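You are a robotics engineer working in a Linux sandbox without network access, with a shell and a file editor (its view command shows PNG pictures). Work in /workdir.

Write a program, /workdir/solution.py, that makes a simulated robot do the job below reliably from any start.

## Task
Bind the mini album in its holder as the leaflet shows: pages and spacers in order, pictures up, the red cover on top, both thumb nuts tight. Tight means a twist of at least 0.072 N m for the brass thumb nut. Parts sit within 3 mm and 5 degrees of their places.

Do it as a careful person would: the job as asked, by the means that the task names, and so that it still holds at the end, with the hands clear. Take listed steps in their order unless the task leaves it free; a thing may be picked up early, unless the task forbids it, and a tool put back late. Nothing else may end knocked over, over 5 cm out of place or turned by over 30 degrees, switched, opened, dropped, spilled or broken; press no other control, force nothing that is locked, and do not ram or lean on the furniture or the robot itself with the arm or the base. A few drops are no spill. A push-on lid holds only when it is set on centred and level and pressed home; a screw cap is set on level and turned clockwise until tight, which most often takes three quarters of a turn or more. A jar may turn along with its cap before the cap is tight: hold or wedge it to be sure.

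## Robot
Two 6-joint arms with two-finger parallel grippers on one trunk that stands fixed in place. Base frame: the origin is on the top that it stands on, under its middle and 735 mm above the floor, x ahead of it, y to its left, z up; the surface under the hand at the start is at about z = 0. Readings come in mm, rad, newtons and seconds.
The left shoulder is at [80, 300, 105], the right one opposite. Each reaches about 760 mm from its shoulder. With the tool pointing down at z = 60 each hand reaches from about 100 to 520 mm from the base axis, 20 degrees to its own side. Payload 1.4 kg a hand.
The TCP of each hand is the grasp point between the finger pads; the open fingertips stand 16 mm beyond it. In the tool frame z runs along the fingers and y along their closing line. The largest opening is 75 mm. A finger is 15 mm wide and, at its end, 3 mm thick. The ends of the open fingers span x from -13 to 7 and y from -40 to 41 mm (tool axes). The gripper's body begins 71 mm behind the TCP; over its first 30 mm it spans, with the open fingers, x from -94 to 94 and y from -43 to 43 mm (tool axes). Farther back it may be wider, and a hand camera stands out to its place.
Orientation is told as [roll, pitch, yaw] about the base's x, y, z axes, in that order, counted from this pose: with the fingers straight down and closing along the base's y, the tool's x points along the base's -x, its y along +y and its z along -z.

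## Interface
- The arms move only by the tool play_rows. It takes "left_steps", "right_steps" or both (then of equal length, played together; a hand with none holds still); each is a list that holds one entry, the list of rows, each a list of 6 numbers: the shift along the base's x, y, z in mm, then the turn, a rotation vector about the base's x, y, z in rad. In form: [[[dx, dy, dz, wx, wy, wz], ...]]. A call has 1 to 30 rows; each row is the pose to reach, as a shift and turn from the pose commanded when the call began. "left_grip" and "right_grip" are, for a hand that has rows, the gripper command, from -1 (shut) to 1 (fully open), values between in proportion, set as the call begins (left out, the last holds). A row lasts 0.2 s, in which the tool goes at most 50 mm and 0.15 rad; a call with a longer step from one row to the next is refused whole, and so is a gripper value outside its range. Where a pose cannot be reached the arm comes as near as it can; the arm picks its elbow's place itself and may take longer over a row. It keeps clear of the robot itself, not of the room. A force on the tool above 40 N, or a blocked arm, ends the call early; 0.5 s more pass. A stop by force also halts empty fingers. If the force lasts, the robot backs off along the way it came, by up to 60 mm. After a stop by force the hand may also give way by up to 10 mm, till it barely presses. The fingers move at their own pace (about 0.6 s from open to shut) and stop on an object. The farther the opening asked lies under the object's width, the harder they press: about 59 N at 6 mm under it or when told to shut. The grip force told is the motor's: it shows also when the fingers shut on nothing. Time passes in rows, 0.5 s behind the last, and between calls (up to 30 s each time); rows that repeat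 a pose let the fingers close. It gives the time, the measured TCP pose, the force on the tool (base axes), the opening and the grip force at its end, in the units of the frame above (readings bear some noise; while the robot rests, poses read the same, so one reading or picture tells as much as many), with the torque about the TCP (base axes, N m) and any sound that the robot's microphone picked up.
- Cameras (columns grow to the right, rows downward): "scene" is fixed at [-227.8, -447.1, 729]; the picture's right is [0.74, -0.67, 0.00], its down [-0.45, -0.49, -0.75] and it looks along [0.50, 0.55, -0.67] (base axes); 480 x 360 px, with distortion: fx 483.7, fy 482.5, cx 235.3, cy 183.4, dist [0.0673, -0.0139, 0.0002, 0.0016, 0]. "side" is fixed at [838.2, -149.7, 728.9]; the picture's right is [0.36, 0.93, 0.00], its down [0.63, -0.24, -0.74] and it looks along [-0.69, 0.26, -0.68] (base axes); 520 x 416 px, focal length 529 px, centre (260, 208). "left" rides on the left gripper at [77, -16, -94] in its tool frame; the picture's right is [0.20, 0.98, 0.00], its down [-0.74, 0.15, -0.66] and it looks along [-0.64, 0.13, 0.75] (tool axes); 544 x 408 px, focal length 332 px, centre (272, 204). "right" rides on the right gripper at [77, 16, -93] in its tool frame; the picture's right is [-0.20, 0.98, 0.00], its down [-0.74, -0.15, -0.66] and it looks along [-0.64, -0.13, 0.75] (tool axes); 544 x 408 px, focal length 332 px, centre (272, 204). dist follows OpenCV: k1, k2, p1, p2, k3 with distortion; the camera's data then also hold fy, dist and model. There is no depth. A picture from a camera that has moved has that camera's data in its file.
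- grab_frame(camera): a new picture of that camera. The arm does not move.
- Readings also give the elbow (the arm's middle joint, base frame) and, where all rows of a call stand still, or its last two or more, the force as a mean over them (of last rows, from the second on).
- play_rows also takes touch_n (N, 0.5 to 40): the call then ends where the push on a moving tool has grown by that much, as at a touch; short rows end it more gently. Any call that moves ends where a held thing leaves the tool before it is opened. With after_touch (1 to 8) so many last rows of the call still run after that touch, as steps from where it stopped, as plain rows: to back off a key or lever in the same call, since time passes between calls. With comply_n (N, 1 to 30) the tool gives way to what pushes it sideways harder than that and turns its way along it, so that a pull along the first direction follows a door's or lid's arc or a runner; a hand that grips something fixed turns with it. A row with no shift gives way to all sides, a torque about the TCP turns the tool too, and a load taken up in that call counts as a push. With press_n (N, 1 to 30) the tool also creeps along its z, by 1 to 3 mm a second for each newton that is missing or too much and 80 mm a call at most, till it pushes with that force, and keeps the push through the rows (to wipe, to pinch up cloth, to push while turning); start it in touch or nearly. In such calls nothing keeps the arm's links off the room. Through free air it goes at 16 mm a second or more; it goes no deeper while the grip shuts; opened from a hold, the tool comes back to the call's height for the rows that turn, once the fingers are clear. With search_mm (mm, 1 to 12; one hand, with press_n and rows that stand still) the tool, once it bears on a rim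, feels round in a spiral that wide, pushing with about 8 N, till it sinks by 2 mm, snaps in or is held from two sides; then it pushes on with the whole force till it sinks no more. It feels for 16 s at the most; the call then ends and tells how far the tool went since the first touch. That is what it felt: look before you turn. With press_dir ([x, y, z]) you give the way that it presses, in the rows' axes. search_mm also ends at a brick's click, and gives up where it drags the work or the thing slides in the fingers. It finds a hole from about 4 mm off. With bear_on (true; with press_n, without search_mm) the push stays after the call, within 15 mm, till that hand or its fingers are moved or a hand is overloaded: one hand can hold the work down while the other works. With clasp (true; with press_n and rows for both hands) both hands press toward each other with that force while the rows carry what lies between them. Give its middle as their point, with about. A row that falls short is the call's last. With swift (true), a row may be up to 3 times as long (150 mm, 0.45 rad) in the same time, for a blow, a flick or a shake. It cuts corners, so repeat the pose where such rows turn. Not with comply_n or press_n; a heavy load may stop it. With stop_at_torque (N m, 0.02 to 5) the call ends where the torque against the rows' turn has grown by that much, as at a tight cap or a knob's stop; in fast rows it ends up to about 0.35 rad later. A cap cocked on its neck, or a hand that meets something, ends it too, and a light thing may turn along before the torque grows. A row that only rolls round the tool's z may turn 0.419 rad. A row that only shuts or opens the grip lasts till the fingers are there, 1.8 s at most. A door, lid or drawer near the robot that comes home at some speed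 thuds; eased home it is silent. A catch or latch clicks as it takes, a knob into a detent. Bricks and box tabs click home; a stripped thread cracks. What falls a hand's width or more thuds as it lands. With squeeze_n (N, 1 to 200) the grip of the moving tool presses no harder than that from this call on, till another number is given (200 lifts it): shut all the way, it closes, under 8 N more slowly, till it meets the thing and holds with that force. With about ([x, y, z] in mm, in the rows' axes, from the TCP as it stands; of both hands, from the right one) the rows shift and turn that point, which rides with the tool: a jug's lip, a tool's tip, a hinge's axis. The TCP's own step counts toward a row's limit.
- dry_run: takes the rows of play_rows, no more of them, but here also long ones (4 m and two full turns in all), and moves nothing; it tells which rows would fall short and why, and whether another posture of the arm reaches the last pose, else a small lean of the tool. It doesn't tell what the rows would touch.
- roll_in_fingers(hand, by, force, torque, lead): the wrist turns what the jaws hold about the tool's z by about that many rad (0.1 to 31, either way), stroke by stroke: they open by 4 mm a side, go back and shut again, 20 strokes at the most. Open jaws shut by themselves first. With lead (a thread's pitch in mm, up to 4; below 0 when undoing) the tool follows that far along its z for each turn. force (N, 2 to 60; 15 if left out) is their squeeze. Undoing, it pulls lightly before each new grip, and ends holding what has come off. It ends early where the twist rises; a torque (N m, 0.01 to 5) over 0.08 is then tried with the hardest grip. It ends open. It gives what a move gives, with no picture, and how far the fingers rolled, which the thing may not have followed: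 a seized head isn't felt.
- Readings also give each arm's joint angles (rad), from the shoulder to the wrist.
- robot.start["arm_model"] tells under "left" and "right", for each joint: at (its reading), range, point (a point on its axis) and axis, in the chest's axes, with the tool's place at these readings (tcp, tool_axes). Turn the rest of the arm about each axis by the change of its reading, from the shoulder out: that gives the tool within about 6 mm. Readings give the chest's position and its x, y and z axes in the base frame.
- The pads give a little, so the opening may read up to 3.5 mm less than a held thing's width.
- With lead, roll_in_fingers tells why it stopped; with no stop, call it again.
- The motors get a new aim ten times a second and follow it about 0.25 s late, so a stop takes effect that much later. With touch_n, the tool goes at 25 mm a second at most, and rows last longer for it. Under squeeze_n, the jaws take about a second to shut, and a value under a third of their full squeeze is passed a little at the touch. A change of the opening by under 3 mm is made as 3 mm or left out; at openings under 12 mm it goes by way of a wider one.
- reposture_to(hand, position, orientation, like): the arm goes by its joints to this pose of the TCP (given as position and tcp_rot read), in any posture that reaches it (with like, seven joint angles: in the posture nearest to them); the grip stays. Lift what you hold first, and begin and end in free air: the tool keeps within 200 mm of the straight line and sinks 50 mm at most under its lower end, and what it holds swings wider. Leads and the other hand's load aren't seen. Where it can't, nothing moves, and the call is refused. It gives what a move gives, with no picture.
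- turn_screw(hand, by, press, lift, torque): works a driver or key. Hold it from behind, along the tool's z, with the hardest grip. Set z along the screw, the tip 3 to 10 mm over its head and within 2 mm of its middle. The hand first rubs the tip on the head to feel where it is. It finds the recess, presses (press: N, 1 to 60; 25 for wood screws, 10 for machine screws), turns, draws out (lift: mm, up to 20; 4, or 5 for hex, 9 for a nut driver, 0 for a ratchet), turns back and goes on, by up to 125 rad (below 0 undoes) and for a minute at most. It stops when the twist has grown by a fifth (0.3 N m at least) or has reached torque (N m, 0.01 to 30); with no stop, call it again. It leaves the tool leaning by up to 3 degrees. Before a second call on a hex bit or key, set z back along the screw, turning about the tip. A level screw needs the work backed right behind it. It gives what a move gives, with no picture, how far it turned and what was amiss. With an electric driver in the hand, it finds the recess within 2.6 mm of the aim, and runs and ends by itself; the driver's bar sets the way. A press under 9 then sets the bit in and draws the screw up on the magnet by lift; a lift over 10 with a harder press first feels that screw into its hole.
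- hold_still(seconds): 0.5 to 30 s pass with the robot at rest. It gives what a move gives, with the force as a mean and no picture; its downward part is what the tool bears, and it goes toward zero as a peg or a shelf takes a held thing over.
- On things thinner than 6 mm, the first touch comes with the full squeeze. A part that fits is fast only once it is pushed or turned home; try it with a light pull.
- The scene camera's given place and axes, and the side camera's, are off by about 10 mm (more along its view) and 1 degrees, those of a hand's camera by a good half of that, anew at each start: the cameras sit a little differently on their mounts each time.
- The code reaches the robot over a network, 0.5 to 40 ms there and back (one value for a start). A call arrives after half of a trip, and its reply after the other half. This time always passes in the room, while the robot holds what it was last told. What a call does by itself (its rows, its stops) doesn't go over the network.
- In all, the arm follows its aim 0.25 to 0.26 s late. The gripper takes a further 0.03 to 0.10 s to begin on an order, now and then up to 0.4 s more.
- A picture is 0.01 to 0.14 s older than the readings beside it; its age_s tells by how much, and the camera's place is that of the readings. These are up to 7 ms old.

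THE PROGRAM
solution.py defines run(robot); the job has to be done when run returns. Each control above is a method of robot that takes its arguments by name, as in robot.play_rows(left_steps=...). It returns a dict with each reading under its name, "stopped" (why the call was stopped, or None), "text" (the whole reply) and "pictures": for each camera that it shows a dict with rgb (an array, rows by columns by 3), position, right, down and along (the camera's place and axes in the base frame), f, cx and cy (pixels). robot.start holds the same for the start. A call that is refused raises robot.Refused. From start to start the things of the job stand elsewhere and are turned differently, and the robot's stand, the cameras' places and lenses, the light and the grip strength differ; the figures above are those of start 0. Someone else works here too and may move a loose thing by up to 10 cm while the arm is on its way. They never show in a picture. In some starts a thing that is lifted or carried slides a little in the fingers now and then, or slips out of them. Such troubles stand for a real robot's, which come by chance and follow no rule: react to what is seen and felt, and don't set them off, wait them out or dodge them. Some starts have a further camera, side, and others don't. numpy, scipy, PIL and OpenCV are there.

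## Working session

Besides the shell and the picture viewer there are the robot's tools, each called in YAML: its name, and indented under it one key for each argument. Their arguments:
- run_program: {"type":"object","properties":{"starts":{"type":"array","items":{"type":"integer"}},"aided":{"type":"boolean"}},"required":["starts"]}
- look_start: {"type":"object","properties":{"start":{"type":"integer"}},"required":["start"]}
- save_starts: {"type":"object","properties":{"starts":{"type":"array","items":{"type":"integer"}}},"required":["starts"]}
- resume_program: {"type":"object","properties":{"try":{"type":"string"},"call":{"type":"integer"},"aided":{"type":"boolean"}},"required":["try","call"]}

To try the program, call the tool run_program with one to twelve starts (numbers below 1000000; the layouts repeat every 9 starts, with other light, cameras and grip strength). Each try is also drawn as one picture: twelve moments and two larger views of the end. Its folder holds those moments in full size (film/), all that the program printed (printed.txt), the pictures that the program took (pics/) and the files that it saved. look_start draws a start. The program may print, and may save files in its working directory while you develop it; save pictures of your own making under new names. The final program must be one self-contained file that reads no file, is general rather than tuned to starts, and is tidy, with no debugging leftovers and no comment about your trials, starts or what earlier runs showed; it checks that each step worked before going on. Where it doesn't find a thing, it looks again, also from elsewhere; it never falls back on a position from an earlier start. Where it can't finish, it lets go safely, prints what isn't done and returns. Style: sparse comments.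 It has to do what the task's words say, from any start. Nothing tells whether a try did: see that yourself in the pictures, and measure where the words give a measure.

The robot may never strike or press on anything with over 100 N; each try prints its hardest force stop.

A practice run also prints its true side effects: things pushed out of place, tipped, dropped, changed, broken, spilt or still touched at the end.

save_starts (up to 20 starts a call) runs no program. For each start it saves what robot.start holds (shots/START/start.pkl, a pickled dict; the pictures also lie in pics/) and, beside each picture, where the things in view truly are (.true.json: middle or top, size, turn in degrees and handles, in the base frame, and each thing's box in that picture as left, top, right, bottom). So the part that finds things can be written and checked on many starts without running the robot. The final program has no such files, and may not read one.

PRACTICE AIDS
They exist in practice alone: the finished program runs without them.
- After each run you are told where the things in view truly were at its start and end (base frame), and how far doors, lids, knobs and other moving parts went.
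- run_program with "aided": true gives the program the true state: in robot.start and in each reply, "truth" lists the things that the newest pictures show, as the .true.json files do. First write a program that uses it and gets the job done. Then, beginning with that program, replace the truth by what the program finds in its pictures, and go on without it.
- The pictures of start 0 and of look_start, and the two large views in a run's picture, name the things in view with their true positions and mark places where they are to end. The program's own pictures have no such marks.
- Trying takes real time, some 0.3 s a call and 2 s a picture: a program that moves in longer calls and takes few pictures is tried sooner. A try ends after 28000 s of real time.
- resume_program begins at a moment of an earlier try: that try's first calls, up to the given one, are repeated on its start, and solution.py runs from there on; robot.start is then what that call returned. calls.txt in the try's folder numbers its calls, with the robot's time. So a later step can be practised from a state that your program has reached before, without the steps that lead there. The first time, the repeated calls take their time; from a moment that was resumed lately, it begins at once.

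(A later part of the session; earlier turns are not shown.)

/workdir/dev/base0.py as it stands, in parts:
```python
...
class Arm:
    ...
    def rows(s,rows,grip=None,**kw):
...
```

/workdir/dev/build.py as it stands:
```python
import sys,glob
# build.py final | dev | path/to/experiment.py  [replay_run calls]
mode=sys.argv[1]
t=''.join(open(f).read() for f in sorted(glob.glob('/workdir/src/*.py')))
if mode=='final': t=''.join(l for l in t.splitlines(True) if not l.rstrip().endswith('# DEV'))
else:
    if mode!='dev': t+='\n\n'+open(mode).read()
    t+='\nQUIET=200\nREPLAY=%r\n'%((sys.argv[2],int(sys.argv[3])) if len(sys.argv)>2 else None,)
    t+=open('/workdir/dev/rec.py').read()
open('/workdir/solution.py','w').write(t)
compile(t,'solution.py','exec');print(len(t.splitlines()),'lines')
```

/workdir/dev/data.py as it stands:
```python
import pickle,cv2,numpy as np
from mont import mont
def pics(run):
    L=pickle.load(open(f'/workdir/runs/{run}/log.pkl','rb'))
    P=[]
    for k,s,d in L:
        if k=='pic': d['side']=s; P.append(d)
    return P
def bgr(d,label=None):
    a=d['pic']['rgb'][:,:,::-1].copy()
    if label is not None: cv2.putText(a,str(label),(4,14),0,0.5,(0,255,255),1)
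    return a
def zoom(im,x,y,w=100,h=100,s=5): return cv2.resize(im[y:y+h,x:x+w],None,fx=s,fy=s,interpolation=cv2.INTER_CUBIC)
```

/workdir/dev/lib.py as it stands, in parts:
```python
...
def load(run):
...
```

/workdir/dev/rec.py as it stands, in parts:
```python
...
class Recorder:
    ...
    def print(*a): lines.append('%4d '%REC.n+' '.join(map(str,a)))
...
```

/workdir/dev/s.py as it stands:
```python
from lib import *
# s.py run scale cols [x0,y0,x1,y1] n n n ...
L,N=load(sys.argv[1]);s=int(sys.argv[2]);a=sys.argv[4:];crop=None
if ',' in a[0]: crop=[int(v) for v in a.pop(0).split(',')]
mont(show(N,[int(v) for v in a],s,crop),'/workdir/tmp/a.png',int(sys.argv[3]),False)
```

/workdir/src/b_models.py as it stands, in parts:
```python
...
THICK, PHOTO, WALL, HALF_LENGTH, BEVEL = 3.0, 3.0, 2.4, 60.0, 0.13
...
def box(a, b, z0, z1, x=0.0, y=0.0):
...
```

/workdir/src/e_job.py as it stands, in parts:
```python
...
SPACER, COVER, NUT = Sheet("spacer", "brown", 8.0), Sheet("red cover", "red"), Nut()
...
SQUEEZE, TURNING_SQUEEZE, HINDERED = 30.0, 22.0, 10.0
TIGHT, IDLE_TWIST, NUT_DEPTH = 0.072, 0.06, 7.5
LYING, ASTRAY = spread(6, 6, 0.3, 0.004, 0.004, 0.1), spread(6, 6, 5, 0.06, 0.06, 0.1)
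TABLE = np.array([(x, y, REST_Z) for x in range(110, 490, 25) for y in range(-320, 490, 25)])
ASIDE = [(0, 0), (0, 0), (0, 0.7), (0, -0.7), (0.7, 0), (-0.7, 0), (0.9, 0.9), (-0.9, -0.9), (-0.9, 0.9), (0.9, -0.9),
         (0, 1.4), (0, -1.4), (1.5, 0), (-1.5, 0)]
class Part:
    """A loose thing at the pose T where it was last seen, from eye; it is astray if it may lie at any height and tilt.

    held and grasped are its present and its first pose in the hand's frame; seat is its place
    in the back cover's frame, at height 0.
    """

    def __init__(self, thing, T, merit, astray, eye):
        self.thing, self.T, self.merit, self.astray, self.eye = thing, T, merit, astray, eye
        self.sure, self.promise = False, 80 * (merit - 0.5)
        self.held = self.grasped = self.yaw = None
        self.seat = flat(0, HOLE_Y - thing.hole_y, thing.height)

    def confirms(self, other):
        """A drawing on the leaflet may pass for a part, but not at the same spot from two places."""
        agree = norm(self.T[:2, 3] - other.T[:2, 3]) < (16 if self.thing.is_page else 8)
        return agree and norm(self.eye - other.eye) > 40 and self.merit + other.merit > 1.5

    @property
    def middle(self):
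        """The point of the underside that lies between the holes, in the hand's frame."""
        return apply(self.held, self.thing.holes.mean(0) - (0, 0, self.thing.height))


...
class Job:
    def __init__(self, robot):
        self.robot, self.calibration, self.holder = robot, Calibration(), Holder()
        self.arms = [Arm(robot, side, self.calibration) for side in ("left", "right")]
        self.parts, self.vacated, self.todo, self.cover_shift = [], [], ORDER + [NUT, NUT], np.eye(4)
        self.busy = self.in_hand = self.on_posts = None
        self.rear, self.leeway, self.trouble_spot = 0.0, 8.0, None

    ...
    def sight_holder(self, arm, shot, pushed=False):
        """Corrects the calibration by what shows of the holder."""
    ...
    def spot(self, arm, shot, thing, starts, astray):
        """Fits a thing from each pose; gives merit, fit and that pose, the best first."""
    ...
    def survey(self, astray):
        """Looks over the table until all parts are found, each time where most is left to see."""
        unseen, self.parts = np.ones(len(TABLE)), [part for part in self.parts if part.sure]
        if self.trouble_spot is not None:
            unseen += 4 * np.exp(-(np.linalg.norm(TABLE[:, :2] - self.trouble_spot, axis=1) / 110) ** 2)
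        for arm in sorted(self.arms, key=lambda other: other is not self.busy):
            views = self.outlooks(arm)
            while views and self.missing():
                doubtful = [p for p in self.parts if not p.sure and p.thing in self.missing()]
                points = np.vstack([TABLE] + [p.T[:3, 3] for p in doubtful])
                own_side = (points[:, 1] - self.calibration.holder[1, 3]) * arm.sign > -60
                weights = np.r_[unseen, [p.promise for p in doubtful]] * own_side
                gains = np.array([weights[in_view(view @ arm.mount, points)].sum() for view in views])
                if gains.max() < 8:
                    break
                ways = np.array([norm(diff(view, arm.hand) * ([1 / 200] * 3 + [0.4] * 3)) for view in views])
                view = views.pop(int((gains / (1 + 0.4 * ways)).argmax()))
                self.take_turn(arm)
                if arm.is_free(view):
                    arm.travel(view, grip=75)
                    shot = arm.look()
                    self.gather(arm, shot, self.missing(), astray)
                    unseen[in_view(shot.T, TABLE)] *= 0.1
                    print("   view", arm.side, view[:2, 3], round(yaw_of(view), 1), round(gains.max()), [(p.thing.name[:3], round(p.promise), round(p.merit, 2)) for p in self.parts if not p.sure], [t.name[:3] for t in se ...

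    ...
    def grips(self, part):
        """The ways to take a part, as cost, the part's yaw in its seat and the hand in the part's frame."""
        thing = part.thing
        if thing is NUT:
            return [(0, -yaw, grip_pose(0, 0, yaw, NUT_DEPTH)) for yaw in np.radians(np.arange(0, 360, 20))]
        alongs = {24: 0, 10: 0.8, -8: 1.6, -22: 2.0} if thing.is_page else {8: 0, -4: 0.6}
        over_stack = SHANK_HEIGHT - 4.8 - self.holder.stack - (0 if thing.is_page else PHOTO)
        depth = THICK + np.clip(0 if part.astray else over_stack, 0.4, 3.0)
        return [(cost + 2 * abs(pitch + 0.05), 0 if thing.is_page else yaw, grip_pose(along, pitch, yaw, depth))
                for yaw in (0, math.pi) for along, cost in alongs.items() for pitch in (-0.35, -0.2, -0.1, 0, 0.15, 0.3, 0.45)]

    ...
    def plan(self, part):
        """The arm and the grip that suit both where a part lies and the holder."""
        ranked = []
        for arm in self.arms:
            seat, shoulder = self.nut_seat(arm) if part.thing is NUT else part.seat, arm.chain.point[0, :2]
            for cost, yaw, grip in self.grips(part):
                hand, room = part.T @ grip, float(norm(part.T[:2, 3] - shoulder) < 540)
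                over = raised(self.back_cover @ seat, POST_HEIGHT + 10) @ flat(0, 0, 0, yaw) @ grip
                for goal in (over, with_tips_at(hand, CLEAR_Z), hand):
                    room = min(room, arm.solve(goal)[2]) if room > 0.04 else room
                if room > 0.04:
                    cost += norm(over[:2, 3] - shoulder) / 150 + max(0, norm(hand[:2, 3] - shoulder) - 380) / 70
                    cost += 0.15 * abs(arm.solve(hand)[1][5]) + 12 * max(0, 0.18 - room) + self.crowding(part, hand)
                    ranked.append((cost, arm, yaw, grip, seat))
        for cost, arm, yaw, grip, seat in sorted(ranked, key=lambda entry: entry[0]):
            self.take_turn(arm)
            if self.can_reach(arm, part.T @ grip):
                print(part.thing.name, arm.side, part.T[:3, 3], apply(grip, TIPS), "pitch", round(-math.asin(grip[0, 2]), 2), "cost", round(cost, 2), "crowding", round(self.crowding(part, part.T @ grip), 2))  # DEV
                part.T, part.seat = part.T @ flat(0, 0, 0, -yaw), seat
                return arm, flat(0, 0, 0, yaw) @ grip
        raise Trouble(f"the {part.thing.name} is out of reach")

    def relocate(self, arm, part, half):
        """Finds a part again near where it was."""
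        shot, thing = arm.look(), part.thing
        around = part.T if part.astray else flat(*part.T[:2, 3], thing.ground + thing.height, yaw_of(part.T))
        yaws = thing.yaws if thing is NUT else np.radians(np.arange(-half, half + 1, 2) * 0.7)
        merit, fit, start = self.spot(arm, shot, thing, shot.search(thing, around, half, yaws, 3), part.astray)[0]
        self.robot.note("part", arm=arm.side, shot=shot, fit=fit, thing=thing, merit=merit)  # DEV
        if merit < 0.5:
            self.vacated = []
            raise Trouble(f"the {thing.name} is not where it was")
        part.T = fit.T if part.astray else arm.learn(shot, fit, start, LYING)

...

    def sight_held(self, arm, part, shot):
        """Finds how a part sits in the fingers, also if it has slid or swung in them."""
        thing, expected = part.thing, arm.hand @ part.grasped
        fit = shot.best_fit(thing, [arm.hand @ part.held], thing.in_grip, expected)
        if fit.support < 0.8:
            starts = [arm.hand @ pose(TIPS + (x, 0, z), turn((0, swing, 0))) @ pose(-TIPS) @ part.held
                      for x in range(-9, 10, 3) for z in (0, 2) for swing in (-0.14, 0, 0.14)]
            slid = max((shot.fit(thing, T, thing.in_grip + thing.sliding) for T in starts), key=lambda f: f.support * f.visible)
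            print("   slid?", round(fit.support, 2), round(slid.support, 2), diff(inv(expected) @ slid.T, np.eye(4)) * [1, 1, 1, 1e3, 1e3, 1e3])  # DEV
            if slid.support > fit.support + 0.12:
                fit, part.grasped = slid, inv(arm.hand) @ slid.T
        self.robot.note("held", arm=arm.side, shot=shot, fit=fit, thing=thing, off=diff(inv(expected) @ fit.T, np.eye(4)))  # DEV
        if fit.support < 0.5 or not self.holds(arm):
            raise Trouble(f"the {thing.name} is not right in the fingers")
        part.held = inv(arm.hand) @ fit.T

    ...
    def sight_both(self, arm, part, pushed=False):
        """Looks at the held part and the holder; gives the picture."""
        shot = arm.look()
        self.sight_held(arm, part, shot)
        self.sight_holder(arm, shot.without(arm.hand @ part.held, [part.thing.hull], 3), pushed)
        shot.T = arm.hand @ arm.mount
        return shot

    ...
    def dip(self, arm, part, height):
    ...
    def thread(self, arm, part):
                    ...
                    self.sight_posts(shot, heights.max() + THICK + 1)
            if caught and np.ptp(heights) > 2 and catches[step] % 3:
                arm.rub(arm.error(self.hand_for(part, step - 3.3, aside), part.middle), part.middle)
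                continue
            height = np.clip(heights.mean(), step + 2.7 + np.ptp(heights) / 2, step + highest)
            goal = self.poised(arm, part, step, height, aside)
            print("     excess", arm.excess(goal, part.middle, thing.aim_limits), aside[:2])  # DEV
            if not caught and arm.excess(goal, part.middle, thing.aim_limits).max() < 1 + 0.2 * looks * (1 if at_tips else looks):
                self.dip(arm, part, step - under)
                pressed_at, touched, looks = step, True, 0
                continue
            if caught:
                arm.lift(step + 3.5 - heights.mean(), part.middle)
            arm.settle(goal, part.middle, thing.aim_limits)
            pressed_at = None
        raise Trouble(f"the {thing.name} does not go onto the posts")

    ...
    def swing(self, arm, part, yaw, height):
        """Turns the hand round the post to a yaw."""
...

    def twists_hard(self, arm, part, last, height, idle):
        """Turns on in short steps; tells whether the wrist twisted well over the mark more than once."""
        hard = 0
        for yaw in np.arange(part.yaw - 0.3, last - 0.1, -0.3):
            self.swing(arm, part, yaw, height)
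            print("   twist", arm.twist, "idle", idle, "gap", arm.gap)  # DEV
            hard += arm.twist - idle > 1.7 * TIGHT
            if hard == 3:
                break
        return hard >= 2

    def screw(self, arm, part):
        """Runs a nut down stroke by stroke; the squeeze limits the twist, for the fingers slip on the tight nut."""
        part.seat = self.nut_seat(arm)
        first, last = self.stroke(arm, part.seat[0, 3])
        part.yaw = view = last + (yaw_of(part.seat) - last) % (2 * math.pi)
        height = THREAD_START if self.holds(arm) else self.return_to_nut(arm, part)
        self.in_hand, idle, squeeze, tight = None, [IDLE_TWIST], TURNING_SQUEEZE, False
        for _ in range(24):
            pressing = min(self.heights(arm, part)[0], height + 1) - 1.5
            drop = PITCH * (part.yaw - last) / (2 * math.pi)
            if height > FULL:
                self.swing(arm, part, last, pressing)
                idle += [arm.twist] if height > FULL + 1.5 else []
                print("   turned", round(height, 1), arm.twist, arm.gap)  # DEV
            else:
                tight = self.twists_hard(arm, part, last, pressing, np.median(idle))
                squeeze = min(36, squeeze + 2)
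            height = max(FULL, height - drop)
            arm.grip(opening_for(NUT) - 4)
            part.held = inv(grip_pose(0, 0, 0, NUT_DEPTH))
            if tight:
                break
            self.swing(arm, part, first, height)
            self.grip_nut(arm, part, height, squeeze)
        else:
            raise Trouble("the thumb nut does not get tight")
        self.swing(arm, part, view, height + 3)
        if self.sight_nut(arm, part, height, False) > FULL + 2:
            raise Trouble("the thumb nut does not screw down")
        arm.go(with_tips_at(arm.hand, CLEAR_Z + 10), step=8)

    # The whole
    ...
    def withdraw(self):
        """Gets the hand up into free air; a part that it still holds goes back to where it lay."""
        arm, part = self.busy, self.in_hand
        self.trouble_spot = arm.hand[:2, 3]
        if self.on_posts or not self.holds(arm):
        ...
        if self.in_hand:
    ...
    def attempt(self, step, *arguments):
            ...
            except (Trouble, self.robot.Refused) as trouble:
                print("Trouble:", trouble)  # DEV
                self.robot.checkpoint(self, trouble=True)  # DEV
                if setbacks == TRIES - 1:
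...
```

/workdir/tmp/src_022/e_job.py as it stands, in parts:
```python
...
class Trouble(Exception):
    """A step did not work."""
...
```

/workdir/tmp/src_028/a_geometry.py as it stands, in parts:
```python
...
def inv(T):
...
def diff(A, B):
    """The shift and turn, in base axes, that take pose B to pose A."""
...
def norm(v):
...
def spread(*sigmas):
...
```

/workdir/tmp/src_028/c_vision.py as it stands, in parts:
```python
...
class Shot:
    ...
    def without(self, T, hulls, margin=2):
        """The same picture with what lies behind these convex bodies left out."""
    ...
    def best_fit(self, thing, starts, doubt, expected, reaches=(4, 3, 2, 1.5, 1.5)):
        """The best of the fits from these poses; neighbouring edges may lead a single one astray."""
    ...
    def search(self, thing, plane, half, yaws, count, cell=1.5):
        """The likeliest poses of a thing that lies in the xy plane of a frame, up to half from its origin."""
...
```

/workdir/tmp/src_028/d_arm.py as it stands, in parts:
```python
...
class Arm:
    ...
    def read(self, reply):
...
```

View /workdir/tmp/a.png

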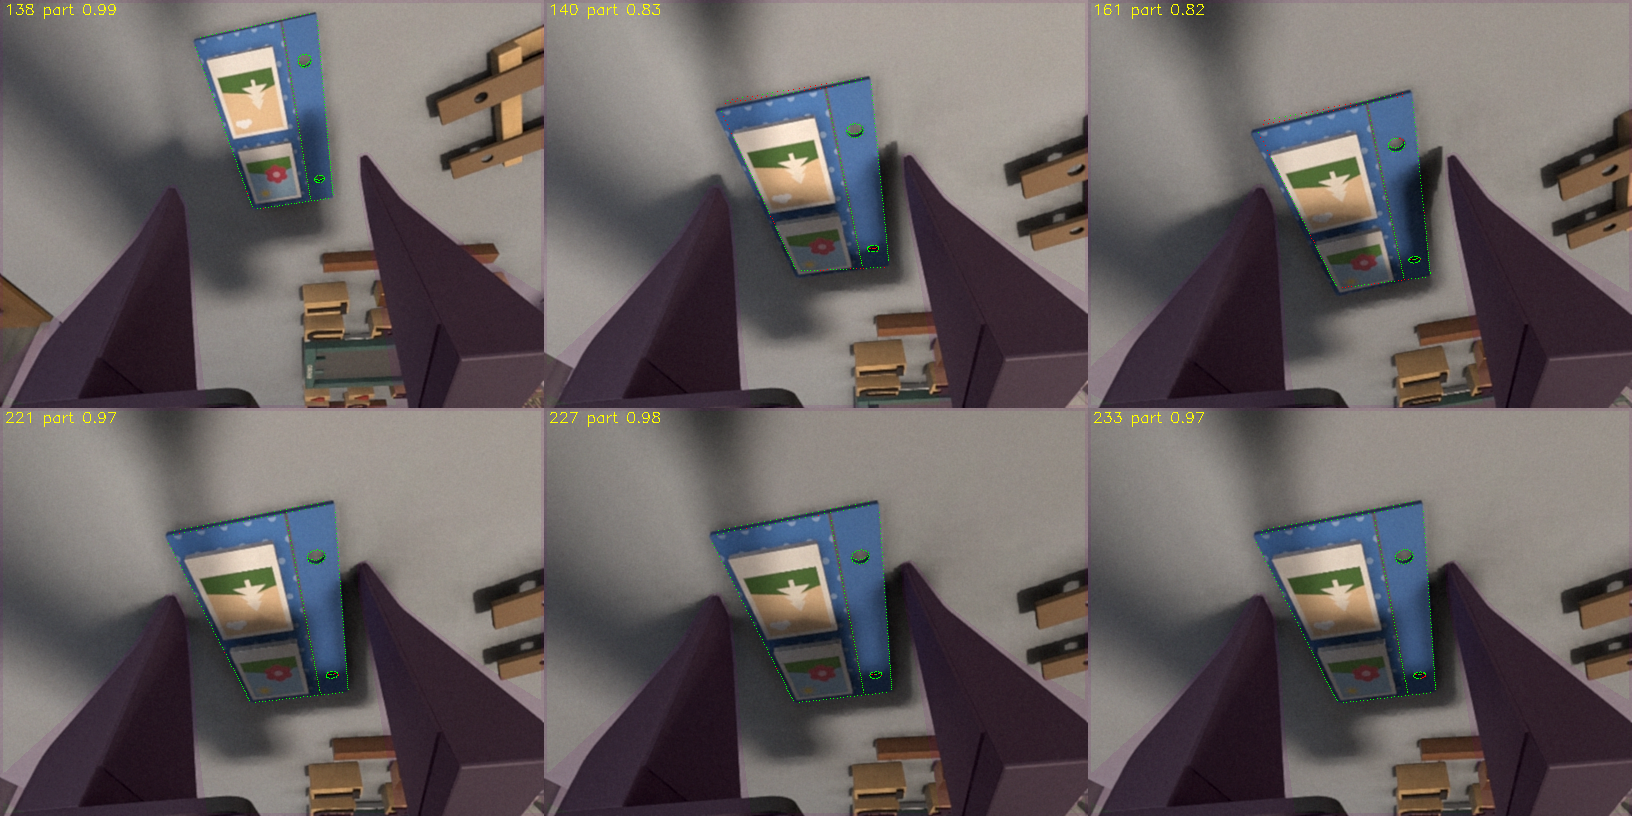

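```bash
cd /workdir; python3 - <<'E'
p='src/e_job.py';t=open(p).read()
def rep(a,b):
    global t
    assert t.count(a)==1,(t.count(a),a); t=t.replace(a,b)
rep('''        merit, fit, start = self.spot(arm, shot, thing, shot.search(thing, around, half, yaws, 3), part.astray)[0]
''','''        starts = shot.search(thing, around, half, yaws, 3)
        merit, fit, start = max((self.spot(arm, shot, thing, starts, astray)[0] for astray in {False, part.astray}),
                                key=lambda entry: entry[0])
''')
rep('''    def sight_held(self, arm, part, shot):
        """Finds how a part sits in the fingers, also if it has slid or swung in them."""
        thing, expected = part.thing, arm.hand @ part.grasped
        fit = shot.best_fit(thing, [arm.hand @ part.held], thing.in_grip, expected)
        if fit.support < 0.8:
''','''    def sight_held(self, arm, part, shot, pierced=False):
        """Finds how a part sits in the fingers. Posts that pierce it mislead the fit, so then only a clear change counts."""
        thing, expected = part.thing, arm.hand @ part.grasped
        if pierced:
            fit = shot.fit(thing, arm.hand @ part.held, UNMOVED, (1.5, 1.5))
        else:
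            fit = shot.best_fit(thing, [arm.hand @ part.held], thing.in_grip, expected)
        if fit.support < (0.7 if pierced else 0.8):
''')
rep('''        self.sight_held(arm, part, shot)
        self.sight_holder(''','''        self.sight_held(arm, part, shot, pushed and part.thing is not NUT)
        self.sight_holder(''')
rep('''ASTRAY = spread(6, 6, 0.3, 0.004, 0.004, 0.1), spread(6, 6, 5, 0.06, 0.06, 0.1)
''','''ASTRAY = spread(6, 6, 0.3, 0.004, 0.004, 0.1), spread(6, 6, 5, 0.06, 0.06, 0.1)
UNMOVED = spread(0.02, 0.02, 0.02, 0.0003, 0.0003, 0.0003)
''')
rep("self.rear, self.leeway, self.trouble_spot = 0.0, 8.0, None","self.rear, self.leeway, self.trouble_spots = 0.0, 8.0, []")
rep('''        if self.trouble_spot is not None:
            unseen += 4 * np.exp(-(np.linalg.norm(TABLE[:, :2] - self.trouble_spot, axis=1) / 110) ** 2)
''','''        for spot in self.trouble_spots[-1:]:
            unseen += 4 * np.exp(-(np.linalg.norm(TABLE[:, :2] - spot, axis=1) / 110) ** 2)
''')
rep("self.trouble_spot = arm.hand[:2, 3]","self.trouble_spots.append(arm.hand[:2, 3])")
rep('''        alongs = {24: 0, 10: 0.8, -8: 1.6, -22: 2.0} if thing.is_page else {8: 0, -4: 0.6}
''','''        alongs = {24: 0, 10: 0.8, -8: 1.6, -22: 2.0} if thing.is_page else {8: 0, -4: 0.6, **({26: 1.5} if part.astray else {})}
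''')
rep('''                    ranked.append((cost, arm, yaw, grip, seat))
''','''                    cost += 2.5 * part.astray * sum(norm(hand[:2, 3] - spot) < 14 for spot in self.trouble_spots)
                    ranked.append((cost, arm, yaw, grip, seat))
''')
open(p,'w').write(t)
E
cat > dev/r32.py <<'E'
from lib import *
# drift of the pierced fit when chained over a whole episode
import re
for r,a,b in (('030_start122',389,629),('030_start122',745,810),('025_start102',290,416),('029_start113',400,428),('028_start108',460,520)):
    L,N=load(r);H=[d for d in N if d['tag']=='held' and a<=d['n']<=b];ref=rel=inv(H[0]['shot'].T)@H[0]['fit'].T;out=[]
    for d in H[1:]:
        s=d['shot'];th=d['thing'];f=s.fit(th,s.T@rel,UNMOVED,(1.5,1.5));tag=''
        if f.support<0.7:
            hand=s.T@inv(MOUNT) if False else None
            g=d['fit']
            if g.support>f.support+0.12: f=g;tag='*'
        rel=inv(s.T)@f.T;e=diff(inv(ref)@rel,np.eye(4));out.append('%.2f%s(%.1f,%.1f,%.0f)'%(f.support,tag,e[0],e[2],e[4]*1e3))
    print(r,' '.join(out[::2]))
E
cd dev; python3 r32.py
```

```text
030_start122 0.97(0.0,0.0,0) 0.93(0.0,0.0,0) 0.89(0.0,0.0,0) 0.72(-0.0,0.0,0) 0.77(-0.0,0.0,0) 0.78(-0.0,0.0,0) 0.75(1.2,-0.4,-14) 0.85(1.2,-0.4,-14) 0.74(1.2,-0.4,-14) 0.80(1.2,-0.4,-14) 0.82(1.2,-0.4,-14) 0.77(1.2,-0.4,-14) 0.81(1.2,-0.4,-14) 0.82(1.2,-0.4,-14) 0.81(1.2,-0.4,-14) 0.80(1.2,-0.4,-14) 0.83(1.2,-0.4,-14) 0.84(1.2,-0.4,-14) 0.88*(0.6,0.7,-12) 0.79*(0.0,0.3,-15) 0.79(0.0,0.3,-15) 0.82(0.0,0.3,-15) 0.89(0.0,0.3,-15) 0.78(0.0,0.3,-15)
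030_start122 0.83(0.0,0.0,0) 0.84*(-0.1,0.2,3) 0.79(-0.1,0.2,3) 0.83(-0.1,0.2,3) 0.71(-0.1,0.2,3) 0.82(-0.0,0.0,-0)
025_start102 0.95(0.0,0.0,0) 0.79(-0.0,0.0,0) 0.82(0.0,0.0,0) 0.77(-0.0,0.0,0) 0.75(-0.0,-0.0,-0) 0.79(-0.0,-0.0,-0) 0.82(-0.0,-0.0,-0) 0.79(-0.0,-0.0,-0) 0.80(-0.0,-0.0,-0) 0.78(-0.1,0.2,-8) 0.81*(1.1,2.0,-126)
029_start113 0.92(-0.0,0.0,-0) 0.83*(-1.5,0.3,67) 0.68*(-1.4,0.5,67)
028_start108 0.95(-0.0,-0.0,-0) 0.97(-0.0,-0.0,-0) 0.90(-0.0,-0.0,-0) 0.88(-0.0,0.0,-0) 0.82(-0.0,0.0,-0) 0.80(-0.0,0.0,-0) 0.80(-0.0,0.0,-0)
```

```bash
cd /workdir/dev; cat > r32.py <<'E'
from lib import *
for r,a,b in (('030_start122',389,629),('030_start122',745,810),('025_start102',290,416),('029_start113',400,428),('028_start108',460,520),('028_start107',340,413),('030_start122',310,323)):
    L,N=load(r);H=[d for d in N if d['tag']=='held' and a<=d['n']<=b];ref=inv(H[0]['shot'].T)@H[0]['fit'].T;out=[]
    for d in H[1:]:
        s=d['shot'];th=d['thing'];T=s.T@ref
        s=s.without(T,[box(4,4,-3,8,x,y) for x,y,_ in th.holes],0)
        f=s.fit(th,T,UNMOVED,(1.5,1.5))
        g=s.fit(th,d['fit'].T,UNMOVED,(1.5,1.5))
        out.append('%d:%.2f/%.2f'%(d['n'],f.support,g.support))
    print(r,' '.join(out))
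E
python3 r32.py; python3 s.py 029_start113 2 3 100,0,440,300 404 410 414 418 422 428
```

```text
030_start122 393:1.00/0.87 400:0.98/0.96 406:0.96/0.96 411:0.98/0.90 415:0.94/0.93 417:0.91/0.95 421:0.73/0.84 427:0.68/0.86 433:0.75/0.93 437:0.78/0.99 441:0.80/0.90 448:0.68/0.96 452:0.78/1.00 456:0.84/0.97 462:0.89/0.99 465:0.92/0.94 469:0.93/0.88 474:0.89/0.99 478:0.76/0.92 481:0.74/0.93 485:0.74/0.88 492:0.72/0.96 494:0.69/0.97 498:0.72/0.99 505:0.69/0.99 511:0.67/0.93 517:0.67/0.92 521:0.74/1.00 528:0.71/1.00 534:0.72/0.96 538:0.51/0.96 543:0.68/0.90 548:0.71/0.92 552:0.71/0.97 559:0.62/0.97 565:0.54/0.93 571:0.61/0.99 575:0.58/0.87 582:0.68/0.86 588:0.72/0.88 592:0.67/0.90 599:0.69/0.96 602:0.73/0.97 606:0.72/0.96 613:0.68/0.96 619:0.68/0.92 625:0.69/0.89 629:0.67/0.93
030_start122 749:0.90/0.88 756:0.81/0.75 762:0.75/0.96 766:0.93/0.93 773:0.92/0.89 779:0.96/0.96 783:0.88/0.93 790:0.74/0.86 794:0.88/0.90 801:0.93/0.94 807:0.94/0.97 810:0.82/0.84
025_start102 309:0.96/1.00 313:0.94/0.98 316:0.87/0.91 322:0.99/0.99 326:0.91/0.99 328:1.00/1.00 330:0.87/1.00 338:0.87/1.00 345:0.87/1.00 352:0.86/1.00 359:0.88/0.99 366:0.88/1.00 373:0.88/1.00 380:0.89/1.00 387:0.87/1.00 394:0.91/1.00 398:0.95/0.96 400:0.72/0.82 402:0.58/0.82 410:0.66/0.97 414:0.40/0.96 416:0.24/0.89
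029_start113 408:0.94/0.96 412:0.89/0.91 418:0.64/0.99 424:0.94/0.99 428:0.80/0.90
028_start108 462:0.97/0.98 466:1.00/0.99 469:0.99/0.99 472:0.97/0.98 475:0.99/0.99 479:0.96/0.97 486:0.97/0.97 492:0.85/0.97 496:0.87/0.99 501:0.78/0.90 504:0.86/0.86 508:0.83/0.95 515:0.86/0.98 518:0.84/0.96
028_start107 348:0.95/0.95 351:0.85/0.87 355:0.95/0.92 358:0.91/0.91 364:0.96/1.00 370:1.00/1.00 374:0.97/0.95 380:0.96/0.95 384:0.96/0.96 391:0.99/0.99 393:1.00/1.00 397:0.97/0.99 401:0.99/0.97 405:0.99/0.96 407:0.99/0.99 409:0.99/0.99 412:0.99/0.95
030_start122 315:0.75/0.75 318:0.74/0.83 320:0.76/0.87 323:0.74/0.91
```

```bash
cd /workdir/dev; cat > r32.py <<'E'
from lib import *
for r,a,b,cx in (('030_start122',389,629,-8),('030_start122',745,810,-8),('025_start102',290,416,8),('029_start113',400,428,-8),('028_start108',460,520,-24),('028_start107',340,413,-8),('030_start122',310,323,-8)):
    L,N=load(r);H=[d for d in N if d['tag']=='held' and a<=d['n']<=b];ref=rel=inv(H[0]['shot'].T)@H[0]['fit'].T;out=[]
    cam=inv(ref)[:3,3]
    cx=cam[0]+77 if abs(cam[0]+77)<30 else cx
    v=np.array([1.5,0,cx,0,1,0]);P=spread(0.05,0.1,0.15,0.001,0.001,0.002)+np.outer(v,v)*0.03**2
    for d in H[1:]:
        s=d['shot'];th=d['thing'];T=s.T@ref
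        s=s.without(T,[box(4,4,-3,8,x,y) for x,y,_ in th.holes],0)
        f=s.fit(th,s.T@rel,P,(3,2,1.5,1.5),T);rel=inv(s.T)@f.T
        e=diff(inv(ref)@rel,np.eye(4))
        out.append('%d:%.2f(%.1f %.1f %.1f|%.0f %.0f)'%(d['n'],f.support,e[0],e[1],e[2],e[4]*1e3,e[5]*1e3))
    print(r,'cx %.0f'%cx,' '.join(out))
E
python3 r32.py
```

```text
030_start122 cx -21 393:0.99(-0.0 -0.0 0.0|-2 0) 400:0.93(-0.0 -0.0 -0.0|1 0) 406:0.97(0.0 -0.0 0.0|0 0) 411:0.88(0.0 -0.0 -0.0|1 0) 415:0.78(0.0 -0.0 -0.0|2 0) 417:0.92(0.0 -0.0 -0.0|2 1) 421:0.89(-0.0 -0.0 0.1|-3 1) 427:0.88(-0.0 -0.1 0.1|-2 1) 433:0.92(-0.0 -0.0 0.1|-3 0) 437:0.86(-0.0 -0.0 0.1|-3 0) 441:0.89(-0.0 -0.0 0.1|-3 0) 448:0.75(-0.0 -0.0 0.1|-4 0) 452:0.85(-0.0 -0.0 0.1|-3 0) 456:0.87(-0.0 -0.0 0.1|-8 1) 462:0.94(-0.0 -0.0 0.1|-7 1) 465:0.92(-0.0 -0.0 0.1|-6 1) 469:0.96(-0.0 -0.0 0.1|-6 1) 474:0.97(-0.0 -0.1 0.1|-4 1) 478:0.93(-0.0 -0.0 0.1|-5 1) 481:0.93(-0.0 -0.0 0.1|-5 1) 485:0.86(-0.0 -0.0 0.1|-4 1) 492:0.92(-0.0 -0.0 0.1|-4 1) 494:0.93(-0.0 -0.0 0.1|-5 1) 498:0.90(-0.0 -0.0 0.1|-5 1) 505:0.93(-0.0 -0.0 0.1|-4 1) 511:0.83(-0.0 -0.0 0.1|-5 0) 517:0.88(-0.0 -0.0 0.1|-5 0) 521:0.83(-0.0 -0.0 0.1|-5 1) 528:0.88(-0.0 -0.0 0.1|-5 1) 534:0.93(-0.0 -0.0 0.1|-5 1) 538:0.72(-0.0 -0.0 0.1|-5 0) 543:0.86(-0.0 -0.0 0.1|-6 0) 548:0.89(-0.0 -0.0 0.1|-6 0) 552:0.88(-0.0 -0.0 0.1|-6 0) 559:0.72(-0.0 -0.0 0.1|-7 0) 565:0.68(-0.0 0.0 0.1|-7 -0) 571:0.82(-0.0 0.0 0.1|-7 -0) 575:0.78(-0.0 0.0 0.2|-8 -0) 582:0.86(-0.0 -0.0 0.1|-6 0) 588:0.94(-0.0 -0.0 0.1|-7 0) 592:0.88(-0.0 -0.0 0.1|-6 0) 599:0.89(-0.0 -0.0 0.1|-4 1) 602:0.88(-0.0 -0.0 0.1|-5 1) 606:0.85(-0.0 -0.1 0.1|-3 1) 613:0.88(-0.0 -0.0 0.1|-5 0) 619:0.83(-0.0 -0.0 0.1|-6 0) 625:0.86(-0.0 -0.0 0.1|-5 0) 629:0.88(-0.0 -0.0 0.1|-7 0)
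030_start122 cx -21 749:0.89(0.0 -0.0 0.0|1 0) 756:0.78(-0.0 -0.0 0.0|-0 0) 762:0.75(0.0 -0.0 -0.0|1 1) 766:0.93(-0.0 -0.0 0.0|-2 0) 773:0.94(-0.0 -0.0 0.0|-1 0) 779:0.96(0.0 -0.0 0.0|0 0) 783:0.92(-0.0 -0.0 0.0|0 0) 790:0.72(-0.0 -0.0 0.0|-0 0) 794:0.86(-0.0 -0.0 0.0|-2 0) 801:0.94(-0.0 -0.0 0.0|-2 0) 807:0.93(-0.0 -0.0 0.0|-1 0) 810:0.88(-0.0 -0.0 0.0|-1 0)
025_start102 cx 8 309:0.96(0.0 0.0 0.0|2 -1) 313:0.93(-0.0 0.0 -0.0|0 -1) 316:0.89(-0.0 0.0 -0.0|-1 -1) 322:0.99(-0.0 0.0 -0.0|-1 -1) 326:1.00(0.0 0.0 0.0|3 -1) 328:1.00(-0.0 0.0 -0.0|-1 -1) 330:1.00(-0.0 0.0 -0.0|-3 -1) 338:1.00(-0.0 0.0 -0.0|-4 -1) 345:1.00(-0.0 0.0 -0.0|-4 -1) 352:1.00(-0.0 0.0 -0.0|-4 -1) 359:1.00(-0.0 0.0 -0.0|-4 -1) 366:1.00(-0.0 0.0 -0.0|-3 -1) 373:1.00(-0.0 0.0 -0.0|-3 -1) 380:1.00(-0.0 0.0 -0.0|-3 -1) 387:1.00(-0.0 0.0 -0.0|-4 -1) 394:1.00(-0.0 0.0 -0.0|-3 -1) 398:0.96(-0.0 -0.0 -0.0|-3 -0) 400:0.84(-0.0 0.0 -0.1|-6 -1) 402:0.83(-0.0 0.0 -0.1|-10 -1) 410:0.94(-0.0 0.0 -0.1|-10 -1) 414:0.63(-0.0 0.0 -0.1|-11 -0) 416:0.43(-0.0 -0.0 -0.1|-11 0)
029_start113 cx -15 408:0.94(-0.0 -0.0 0.1|-4 0) 412:0.90(-0.0 -0.0 0.1|-4 0) 418:0.67(-0.0 0.0 0.1|-6 0) 424:0.92(0.0 -0.0 -0.0|3 1) 428:0.81(-0.0 0.0 -0.0|-0 0)
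028_start108 cx -16 462:0.98(-0.0 0.0 0.0|-1 0) 466:0.99(-0.0 0.0 -0.0|-1 0) 469:0.99(-0.0 0.0 -0.0|-1 0) 472:0.97(-0.0 0.0 0.0|-1 0) 475:0.99(-0.0 0.0 0.0|-1 0) 479:0.96(-0.0 0.0 0.0|-4 -0) 486:0.98(-0.0 -0.0 0.1|-3 -0) 492:0.86(-0.0 0.0 0.0|-3 -0) 496:0.89(-0.0 0.0 0.0|-3 -0) 501:0.78(-0.0 0.0 0.1|-2 -0) 504:0.85(-0.0 0.0 0.0|-2 -0) 508:0.83(-0.0 0.0 0.1|-2 -0) 515:0.87(-0.0 0.0 0.0|-2 -0) 518:0.86(-0.0 0.0 0.0|-2 -0)
028_start107 cx -16 348:0.95(-0.0 -0.0 0.0|-0 0) 351:0.85(0.0 0.0 0.0|-0 -0) 355:0.94(-0.0 0.0 0.0|-0 -0) 358:0.91(-0.0 0.0 0.0|-0 -0) 364:0.96(-0.0 -0.0 0.0|-0 -0) 370:1.00(-0.0 -0.0 0.0|-0 -0) 374:0.97(-0.0 -0.0 0.0|-0 0) 380:0.96(-0.0 -0.0 0.0|-0 -0) 384:0.95(-0.0 -0.0 -0.0|0 0) 391:0.99(-0.0 -0.0 0.0|0 0) 393:1.00(-0.0 -0.0 0.0|0 0) 397:1.00(0.0 -0.0 -0.0|1 0) 401:0.99(0.0 -0.0 -0.0|1 0) 405:0.96(0.0 -0.0 -0.0|2 0) 407:0.99(0.0 -0.0 -0.0|2 0) 409:0.99(0.0 -0.0 -0.0|2 0) 412:0.97(0.0 -0.0 -0.0|2 0)
030_start122 cx -12 315:0.74(-0.0 -0.0 0.0|-2 -0) 318:0.74(-0.0 -0.0 0.0|-4 -0) 320:0.78(-0.0 -0.0 0.0|-4 -0) 323:0.74(-0.0 0.0 0.0|-4 -0)
```

```bash
cd /workdir; python3 - <<'E'
p='src/e_job.py';t=open(p).read()
def rep(a,b):
    global t
    assert t.count(a)==1,(t.count(a),a); t=t.replace(a,b)
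rep('''"""Finds how a part sits in the fingers. Posts that pierce it mislead the fit, so then only a clear change counts."""''',
'''"""Finds how a part sits in the fingers. Once the posts blur its holes, it is expected only to swing a little."""''')
rep('''            fit = shot.fit(thing, arm.hand @ part.held, UNMOVED, (1.5, 1.5))
''','''            shot = shot.without(expected, [box(4, 4, -THICK, 8, x, y) for x, y, _ in thing.holes], 0)
            fit = shot.fit(thing, arm.hand @ part.held, SWINGING, (3, 2, 1.5, 1.5), expected)
''')
rep("(0.7 if pierced else 0.8)","(0.6 if pierced else 0.8)")
rep("UNMOVED = spread(0.02, 0.02, 0.02, 0.0003, 0.0003, 0.0003)","SWINGING = spread(0.03, 0.08, 0.12, 0.001, 0.02, 0.002)")
rep('''                self.dip(arm, part, step - under)
''','''                part.grasped = part.grasped if touched else part.held
                self.dip(arm, part, step - under)
''')
rep("held and grasped are its present and its first pose in the hand's frame","held and grasped are its present and its expected pose in the hand's frame")
open(p,'w').write(t)
E
cd dev; cat > r31.py <<'E'
from lib import *
import re
for r in sys.argv[1:]:
    L,N=load(r);at={};res=[]
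    for l in open(f'/workdir/runs/{r}/out.txt'):
        m=re.match(r'\s*(\d+)    at \[(.*?)\]',l)
        if m: at[int(m[1])]=np.array(m[2].split(),float)[2::3]
    ref=None;rows=[];last=None
    def flush():
        if rows:
            a=np.array(rows);e=np.abs(a[:,2:]).max(0)
            res.append('%s%d:%.2f(%.1f %.1f %.1f|%.0f)'%(last['thing'].name[:2],len(a),a[:,1].min(),e[0],e[1],e[2],e[4]))
        rows.clear()
    for d in N:
        if d['tag']=='part': flush();ref=None
        if d['tag']!='held' or d['thing'] is NUT: continue
        s=d['shot'];last=d;th=d['thing']
        if d['n'] not in at or at[d['n']].min()>40.5 and not rows: ref=rel=inv(s.T)@d['fit'].T;continue
        if ref is None: continue
        s=s.without(s.T@ref,[box(4,4,-3,8,x,y) for x,y,_ in th.holes],0)
        f=s.fit(th,s.T@rel,SWINGING,(3,2,1.5,1.5),s.T@ref);rel=inv(s.T)@f.T
        rows.append(np.r_[d['n'],f.support,diff(inv(ref)@rel,np.eye(4))*[1,1,1,1e3,1e3,1e3]])
    flush();print(r,' '.join(res))
E
python3 r31.py 027_start103 027_start105 028_start107 028_start108 029_start109 029_start113 030_start122 025_start102
```

```text
027_start103 bl3:0.94(0.0 0.0 0.0|1) sp3:0.87(0.0 0.0 0.0|0) ye4:0.92(0.0 0.0 0.0|2) sp2:0.96(0.0 0.0 0.0|1) pi3:0.89(0.0 0.0 0.0|1) sp3:0.89(0.0 0.0 0.0|1) gr4:0.92(0.0 0.0 0.0|1) sp3:0.89(0.0 0.0 0.0|4) ti3:0.97(0.0 0.0 0.0|1) re6:0.88(0.0 0.0 0.1|6)
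027_start105 bl4:0.99(0.0 0.0 0.0|2) sp3:1.00(0.0 0.0 0.0|1) ye3:0.98(0.0 0.0 0.0|1) sp4:0.93(0.0 0.0 0.0|1) pi3:0.97(0.0 0.0 0.0|2) sp3:0.96(0.0 0.0 0.0|6) gr3:0.88(0.0 0.0 0.0|2) sp4:0.86(0.0 0.0 0.0|1) ti3:0.97(0.0 0.0 0.0|1) re3:0.99(0.0 0.0 0.0|1)
028_start107 bl4:0.99(0.0 0.0 0.0|0) sp4:0.90(0.0 0.0 0.0|1) ye3:0.99(0.0 0.0 0.0|2) sp3:0.93(0.0 0.0 0.0|0) pi3:0.99(0.0 0.0 0.0|2) sp19:0.85(0.0 0.0 0.0|4) gr4:0.95(0.0 0.0 0.0|1) sp3:0.89(0.0 0.0 0.0|0) ti3:0.97(0.0 0.0 0.0|1) re4:0.96(0.0 0.0 0.0|2)
028_start108 bl2:0.95(0.0 0.0 0.0|2) sp3:0.99(0.0 0.0 0.0|3) ye3:1.00(0.0 0.0 0.0|0) sp3:0.93(0.0 0.0 0.0|1) pi4:0.99(0.0 0.0 0.0|1) sp3:0.88(0.0 0.0 0.0|1) gr3:0.98(0.0 0.0 0.0|1) sp6:0.88(0.0 0.0 0.0|4) ti3:0.99(0.0 0.0 0.0|1) re12:0.78(0.0 0.0 0.0|3)
029_start109 bl14:0.94(0.0 0.0 0.0|3) sp3:0.99(0.0 0.0 0.0|2) ye3:0.94(0.0 0.0 0.0|1) sp4:0.82(0.0 0.0 0.0|1) pi3:0.99(0.0 0.0 0.0|0)
029_start113 bl3:0.98(0.0 0.0 0.0|1) sp3:0.80(0.0 0.0 0.0|3) ye3:0.92(0.0 0.0 0.0|1) sp4:0.72(0.0 0.0 0.0|4) pi3:0.97(0.0 0.0 0.0|1)
030_start122 bl3:0.97(0.0 0.0 0.0|3) sp3:0.74(0.0 0.0 0.0|4) ye3:0.97(0.0 0.0 0.0|1) sp48:0.62(0.0 0.0 0.0|9) sp3:0.79(0.0 0.0 0.0|2) pi3:0.92(0.0 0.0 0.0|1) sp15:0.74(0.0 0.0 0.0|5) gr4:0.97(0.0 0.0 0.0|1) sp3:0.87(0.0 0.0 0.0|2) ti3:0.95(0.0 0.0 0.0|2) re3:0.80(0.0 0.0 0.0|0)
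025_start102 bl3:0.98(0.0 0.0 0.0|0) sp4:0.99(0.0 0.0 0.0|1) ye3:0.99(0.0 0.0 0.0|2) sp3:0.84(0.0 0.0 0.0|1) pi3:0.99(0.0 0.0 0.0|0) sp21:0.38(0.0 0.0 0.0|13) gr3:0.98(0.0 0.0 0.0|1) sp15:0.87(0.0 0.0 0.0|7) ti5:0.92(0.0 0.0 0.0|8) re5:0.98(0.0 0.0 0.0|1)
```

```bash
cd /workdir; python3 - <<'E'
p='src/e_job.py';t=open(p).read()
def rep(a,b):
    global t
    assert t.count(a)==1,(t.count(a),a); t=t.replace(a,b)
rep('''    def twists_hard(self, arm, part, last, height, idle):
        """Turns on in short steps; tells whether the wrist twisted well over the mark more than once."""
        hard = 0
        for yaw in np.arange(part.yaw - 0.3, last - 0.1, -0.3):
            self.swing(arm, part, yaw, height)
            print("   twist", arm.twist, "idle", idle, "gap", arm.gap)  # DEV
            hard += arm.twist - idle > 1.7 * TIGHT
            if hard == 3:
                break
        return hard >= 2
''','''    def tighten(self, arm, part, last, height, idle):
        """Turns on in short steps; gives the twist, beyond the wrist's own friction, that it reached more than once."""
        twists = [0.0, 0.0, 0.0]
        for yaw in np.arange(part.yaw - 0.3, last - 0.1, -0.3):
            self.swing(arm, part, yaw, height)
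            print("   twist", arm.twist, "idle", idle, "gap", arm.gap)  # DEV
            twists = sorted(twists + [arm.twist - idle])
            if twists[-3] > SURELY_TIGHT:
                break
        return twists[-2]
''')
rep("TIGHT, IDLE_TWIST, NUT_DEPTH = 0.072, 0.06, 7.5","SURELY_TIGHT, IDLE_TWIST, NUT_DEPTH = 1.7 * 0.072, 0.06, 7.5")
rep("self.in_hand, idle, squeeze, tight = None, [IDLE_TWIST], TURNING_SQUEEZE, False","self.in_hand, idle, squeeze, twist = None, [IDLE_TWIST], TURNING_SQUEEZE, 0.0")
rep("tight = self.twists_hard(arm, part, last, pressing, np.median(idle))","twist = self.tighten(arm, part, last, pressing, np.median(idle))")
rep("            if tight:\n","            if twist > SURELY_TIGHT:\n")
rep('''            raise Trouble("the thumb nut does not screw down")
''','''            raise Trouble("the thumb nut does not screw down")
        print(f"A thumb nut is down and was twisted with about {twist:.2f} N m.")
''')
rep('''                print("Trouble:", trouble)  # DEV
''','''                print(f"Setback: {trouble}.")
''')
rep('''                fit, part.grasped = slid, inv(arm.hand) @ slid.T
''','''                print(f"The {thing.name} has shifted in the fingers.")
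                fit, part.grasped = slid, inv(arm.hand) @ slid.T
''')
open(p,'w').write(t)
E
sed -i 's/QUIET=200/QUIET=120/' dev/build.py
python3 dev/build.py final; python3 - <<'E'
import ast,re,collections
src=open('/workdir/solution.py').read();tree=ast.parse(src)
names=collections.Counter(re.findall(r'[A-Za-z_]\w*',src))
for n in ast.walk(tree):
    if isinstance(n,(ast.FunctionDef,ast.ClassDef)) and names[n.name]<2 and not n.name.startswith('__'): print('unused def',n.name)
    if isinstance(n,ast.Name) and isinstance(n.ctx,ast.Store) and names[n.id]<2: print('unused name',n.id)
    if isinstance(n,ast.Attribute) and isinstance(n.ctx,ast.Store) and names[n.attr]<2: print('unused attr',n.attr)
    if isinstance(n,ast.FunctionDef):
        st={x.id for x in ast.walk(n) if isinstance(x,ast.Name) and isinstance(x.ctx,ast.Store)}|{a.arg for a in n.args.args}
        ld={x.id for x in ast.walk(n) if isinstance(x,ast.Name) and isinstance(x.ctx,ast.Load)}
        if st-ld-{'_','self'}: print('unused local',n.name,st-ld-{'_','self'})
print('long',[(i+1,len(l)) for i,l in enumerate(src.splitlines()) if len(l)>130])
E
grep -n '#\|print' solution.py; python3 dev/build.py dev
```

```text
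1388 lines
unused def tilt_of
unused def run
unused local edges {'eye'}
long [(840, 134), (1093, 131), (1133, 131), (1139, 132)]
127:# ---------------------------------------------------------------- shapes of the things
128:# An outline is an array of edge samples: point (3), direction (3), is-a-thin-line, curve number.
290:# ---------------------------------------------------------------- vision
292:# Each colour: hue and its tolerance in degrees, least and greatest saturation.
448:# ---------------------------------------------------------------- arms
722:# ---------------------------------------------------------------- the job
803:    # The holder
869:    # Finding the parts
912:        # In a glare, a coloured page looks white.
956:    # Picking up
1070:                print(f"The {thing.name} has shifted in the fingers.")
1100:    # Threading
1228:    # Nuts
1317:        print(f"A thumb nut is down and was twisted with about {twist:.2f} N m.")
1320:    # The whole
1361:                print(f"Setback: {trouble}.")
1383:        print("The album is bound and both thumb nuts are tight.")
1385:        print(f"Stopped because {trouble}. Not done:", ", ".join(thing.name for thing in job.todo) or "clearing the hands")
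1465 lines
```

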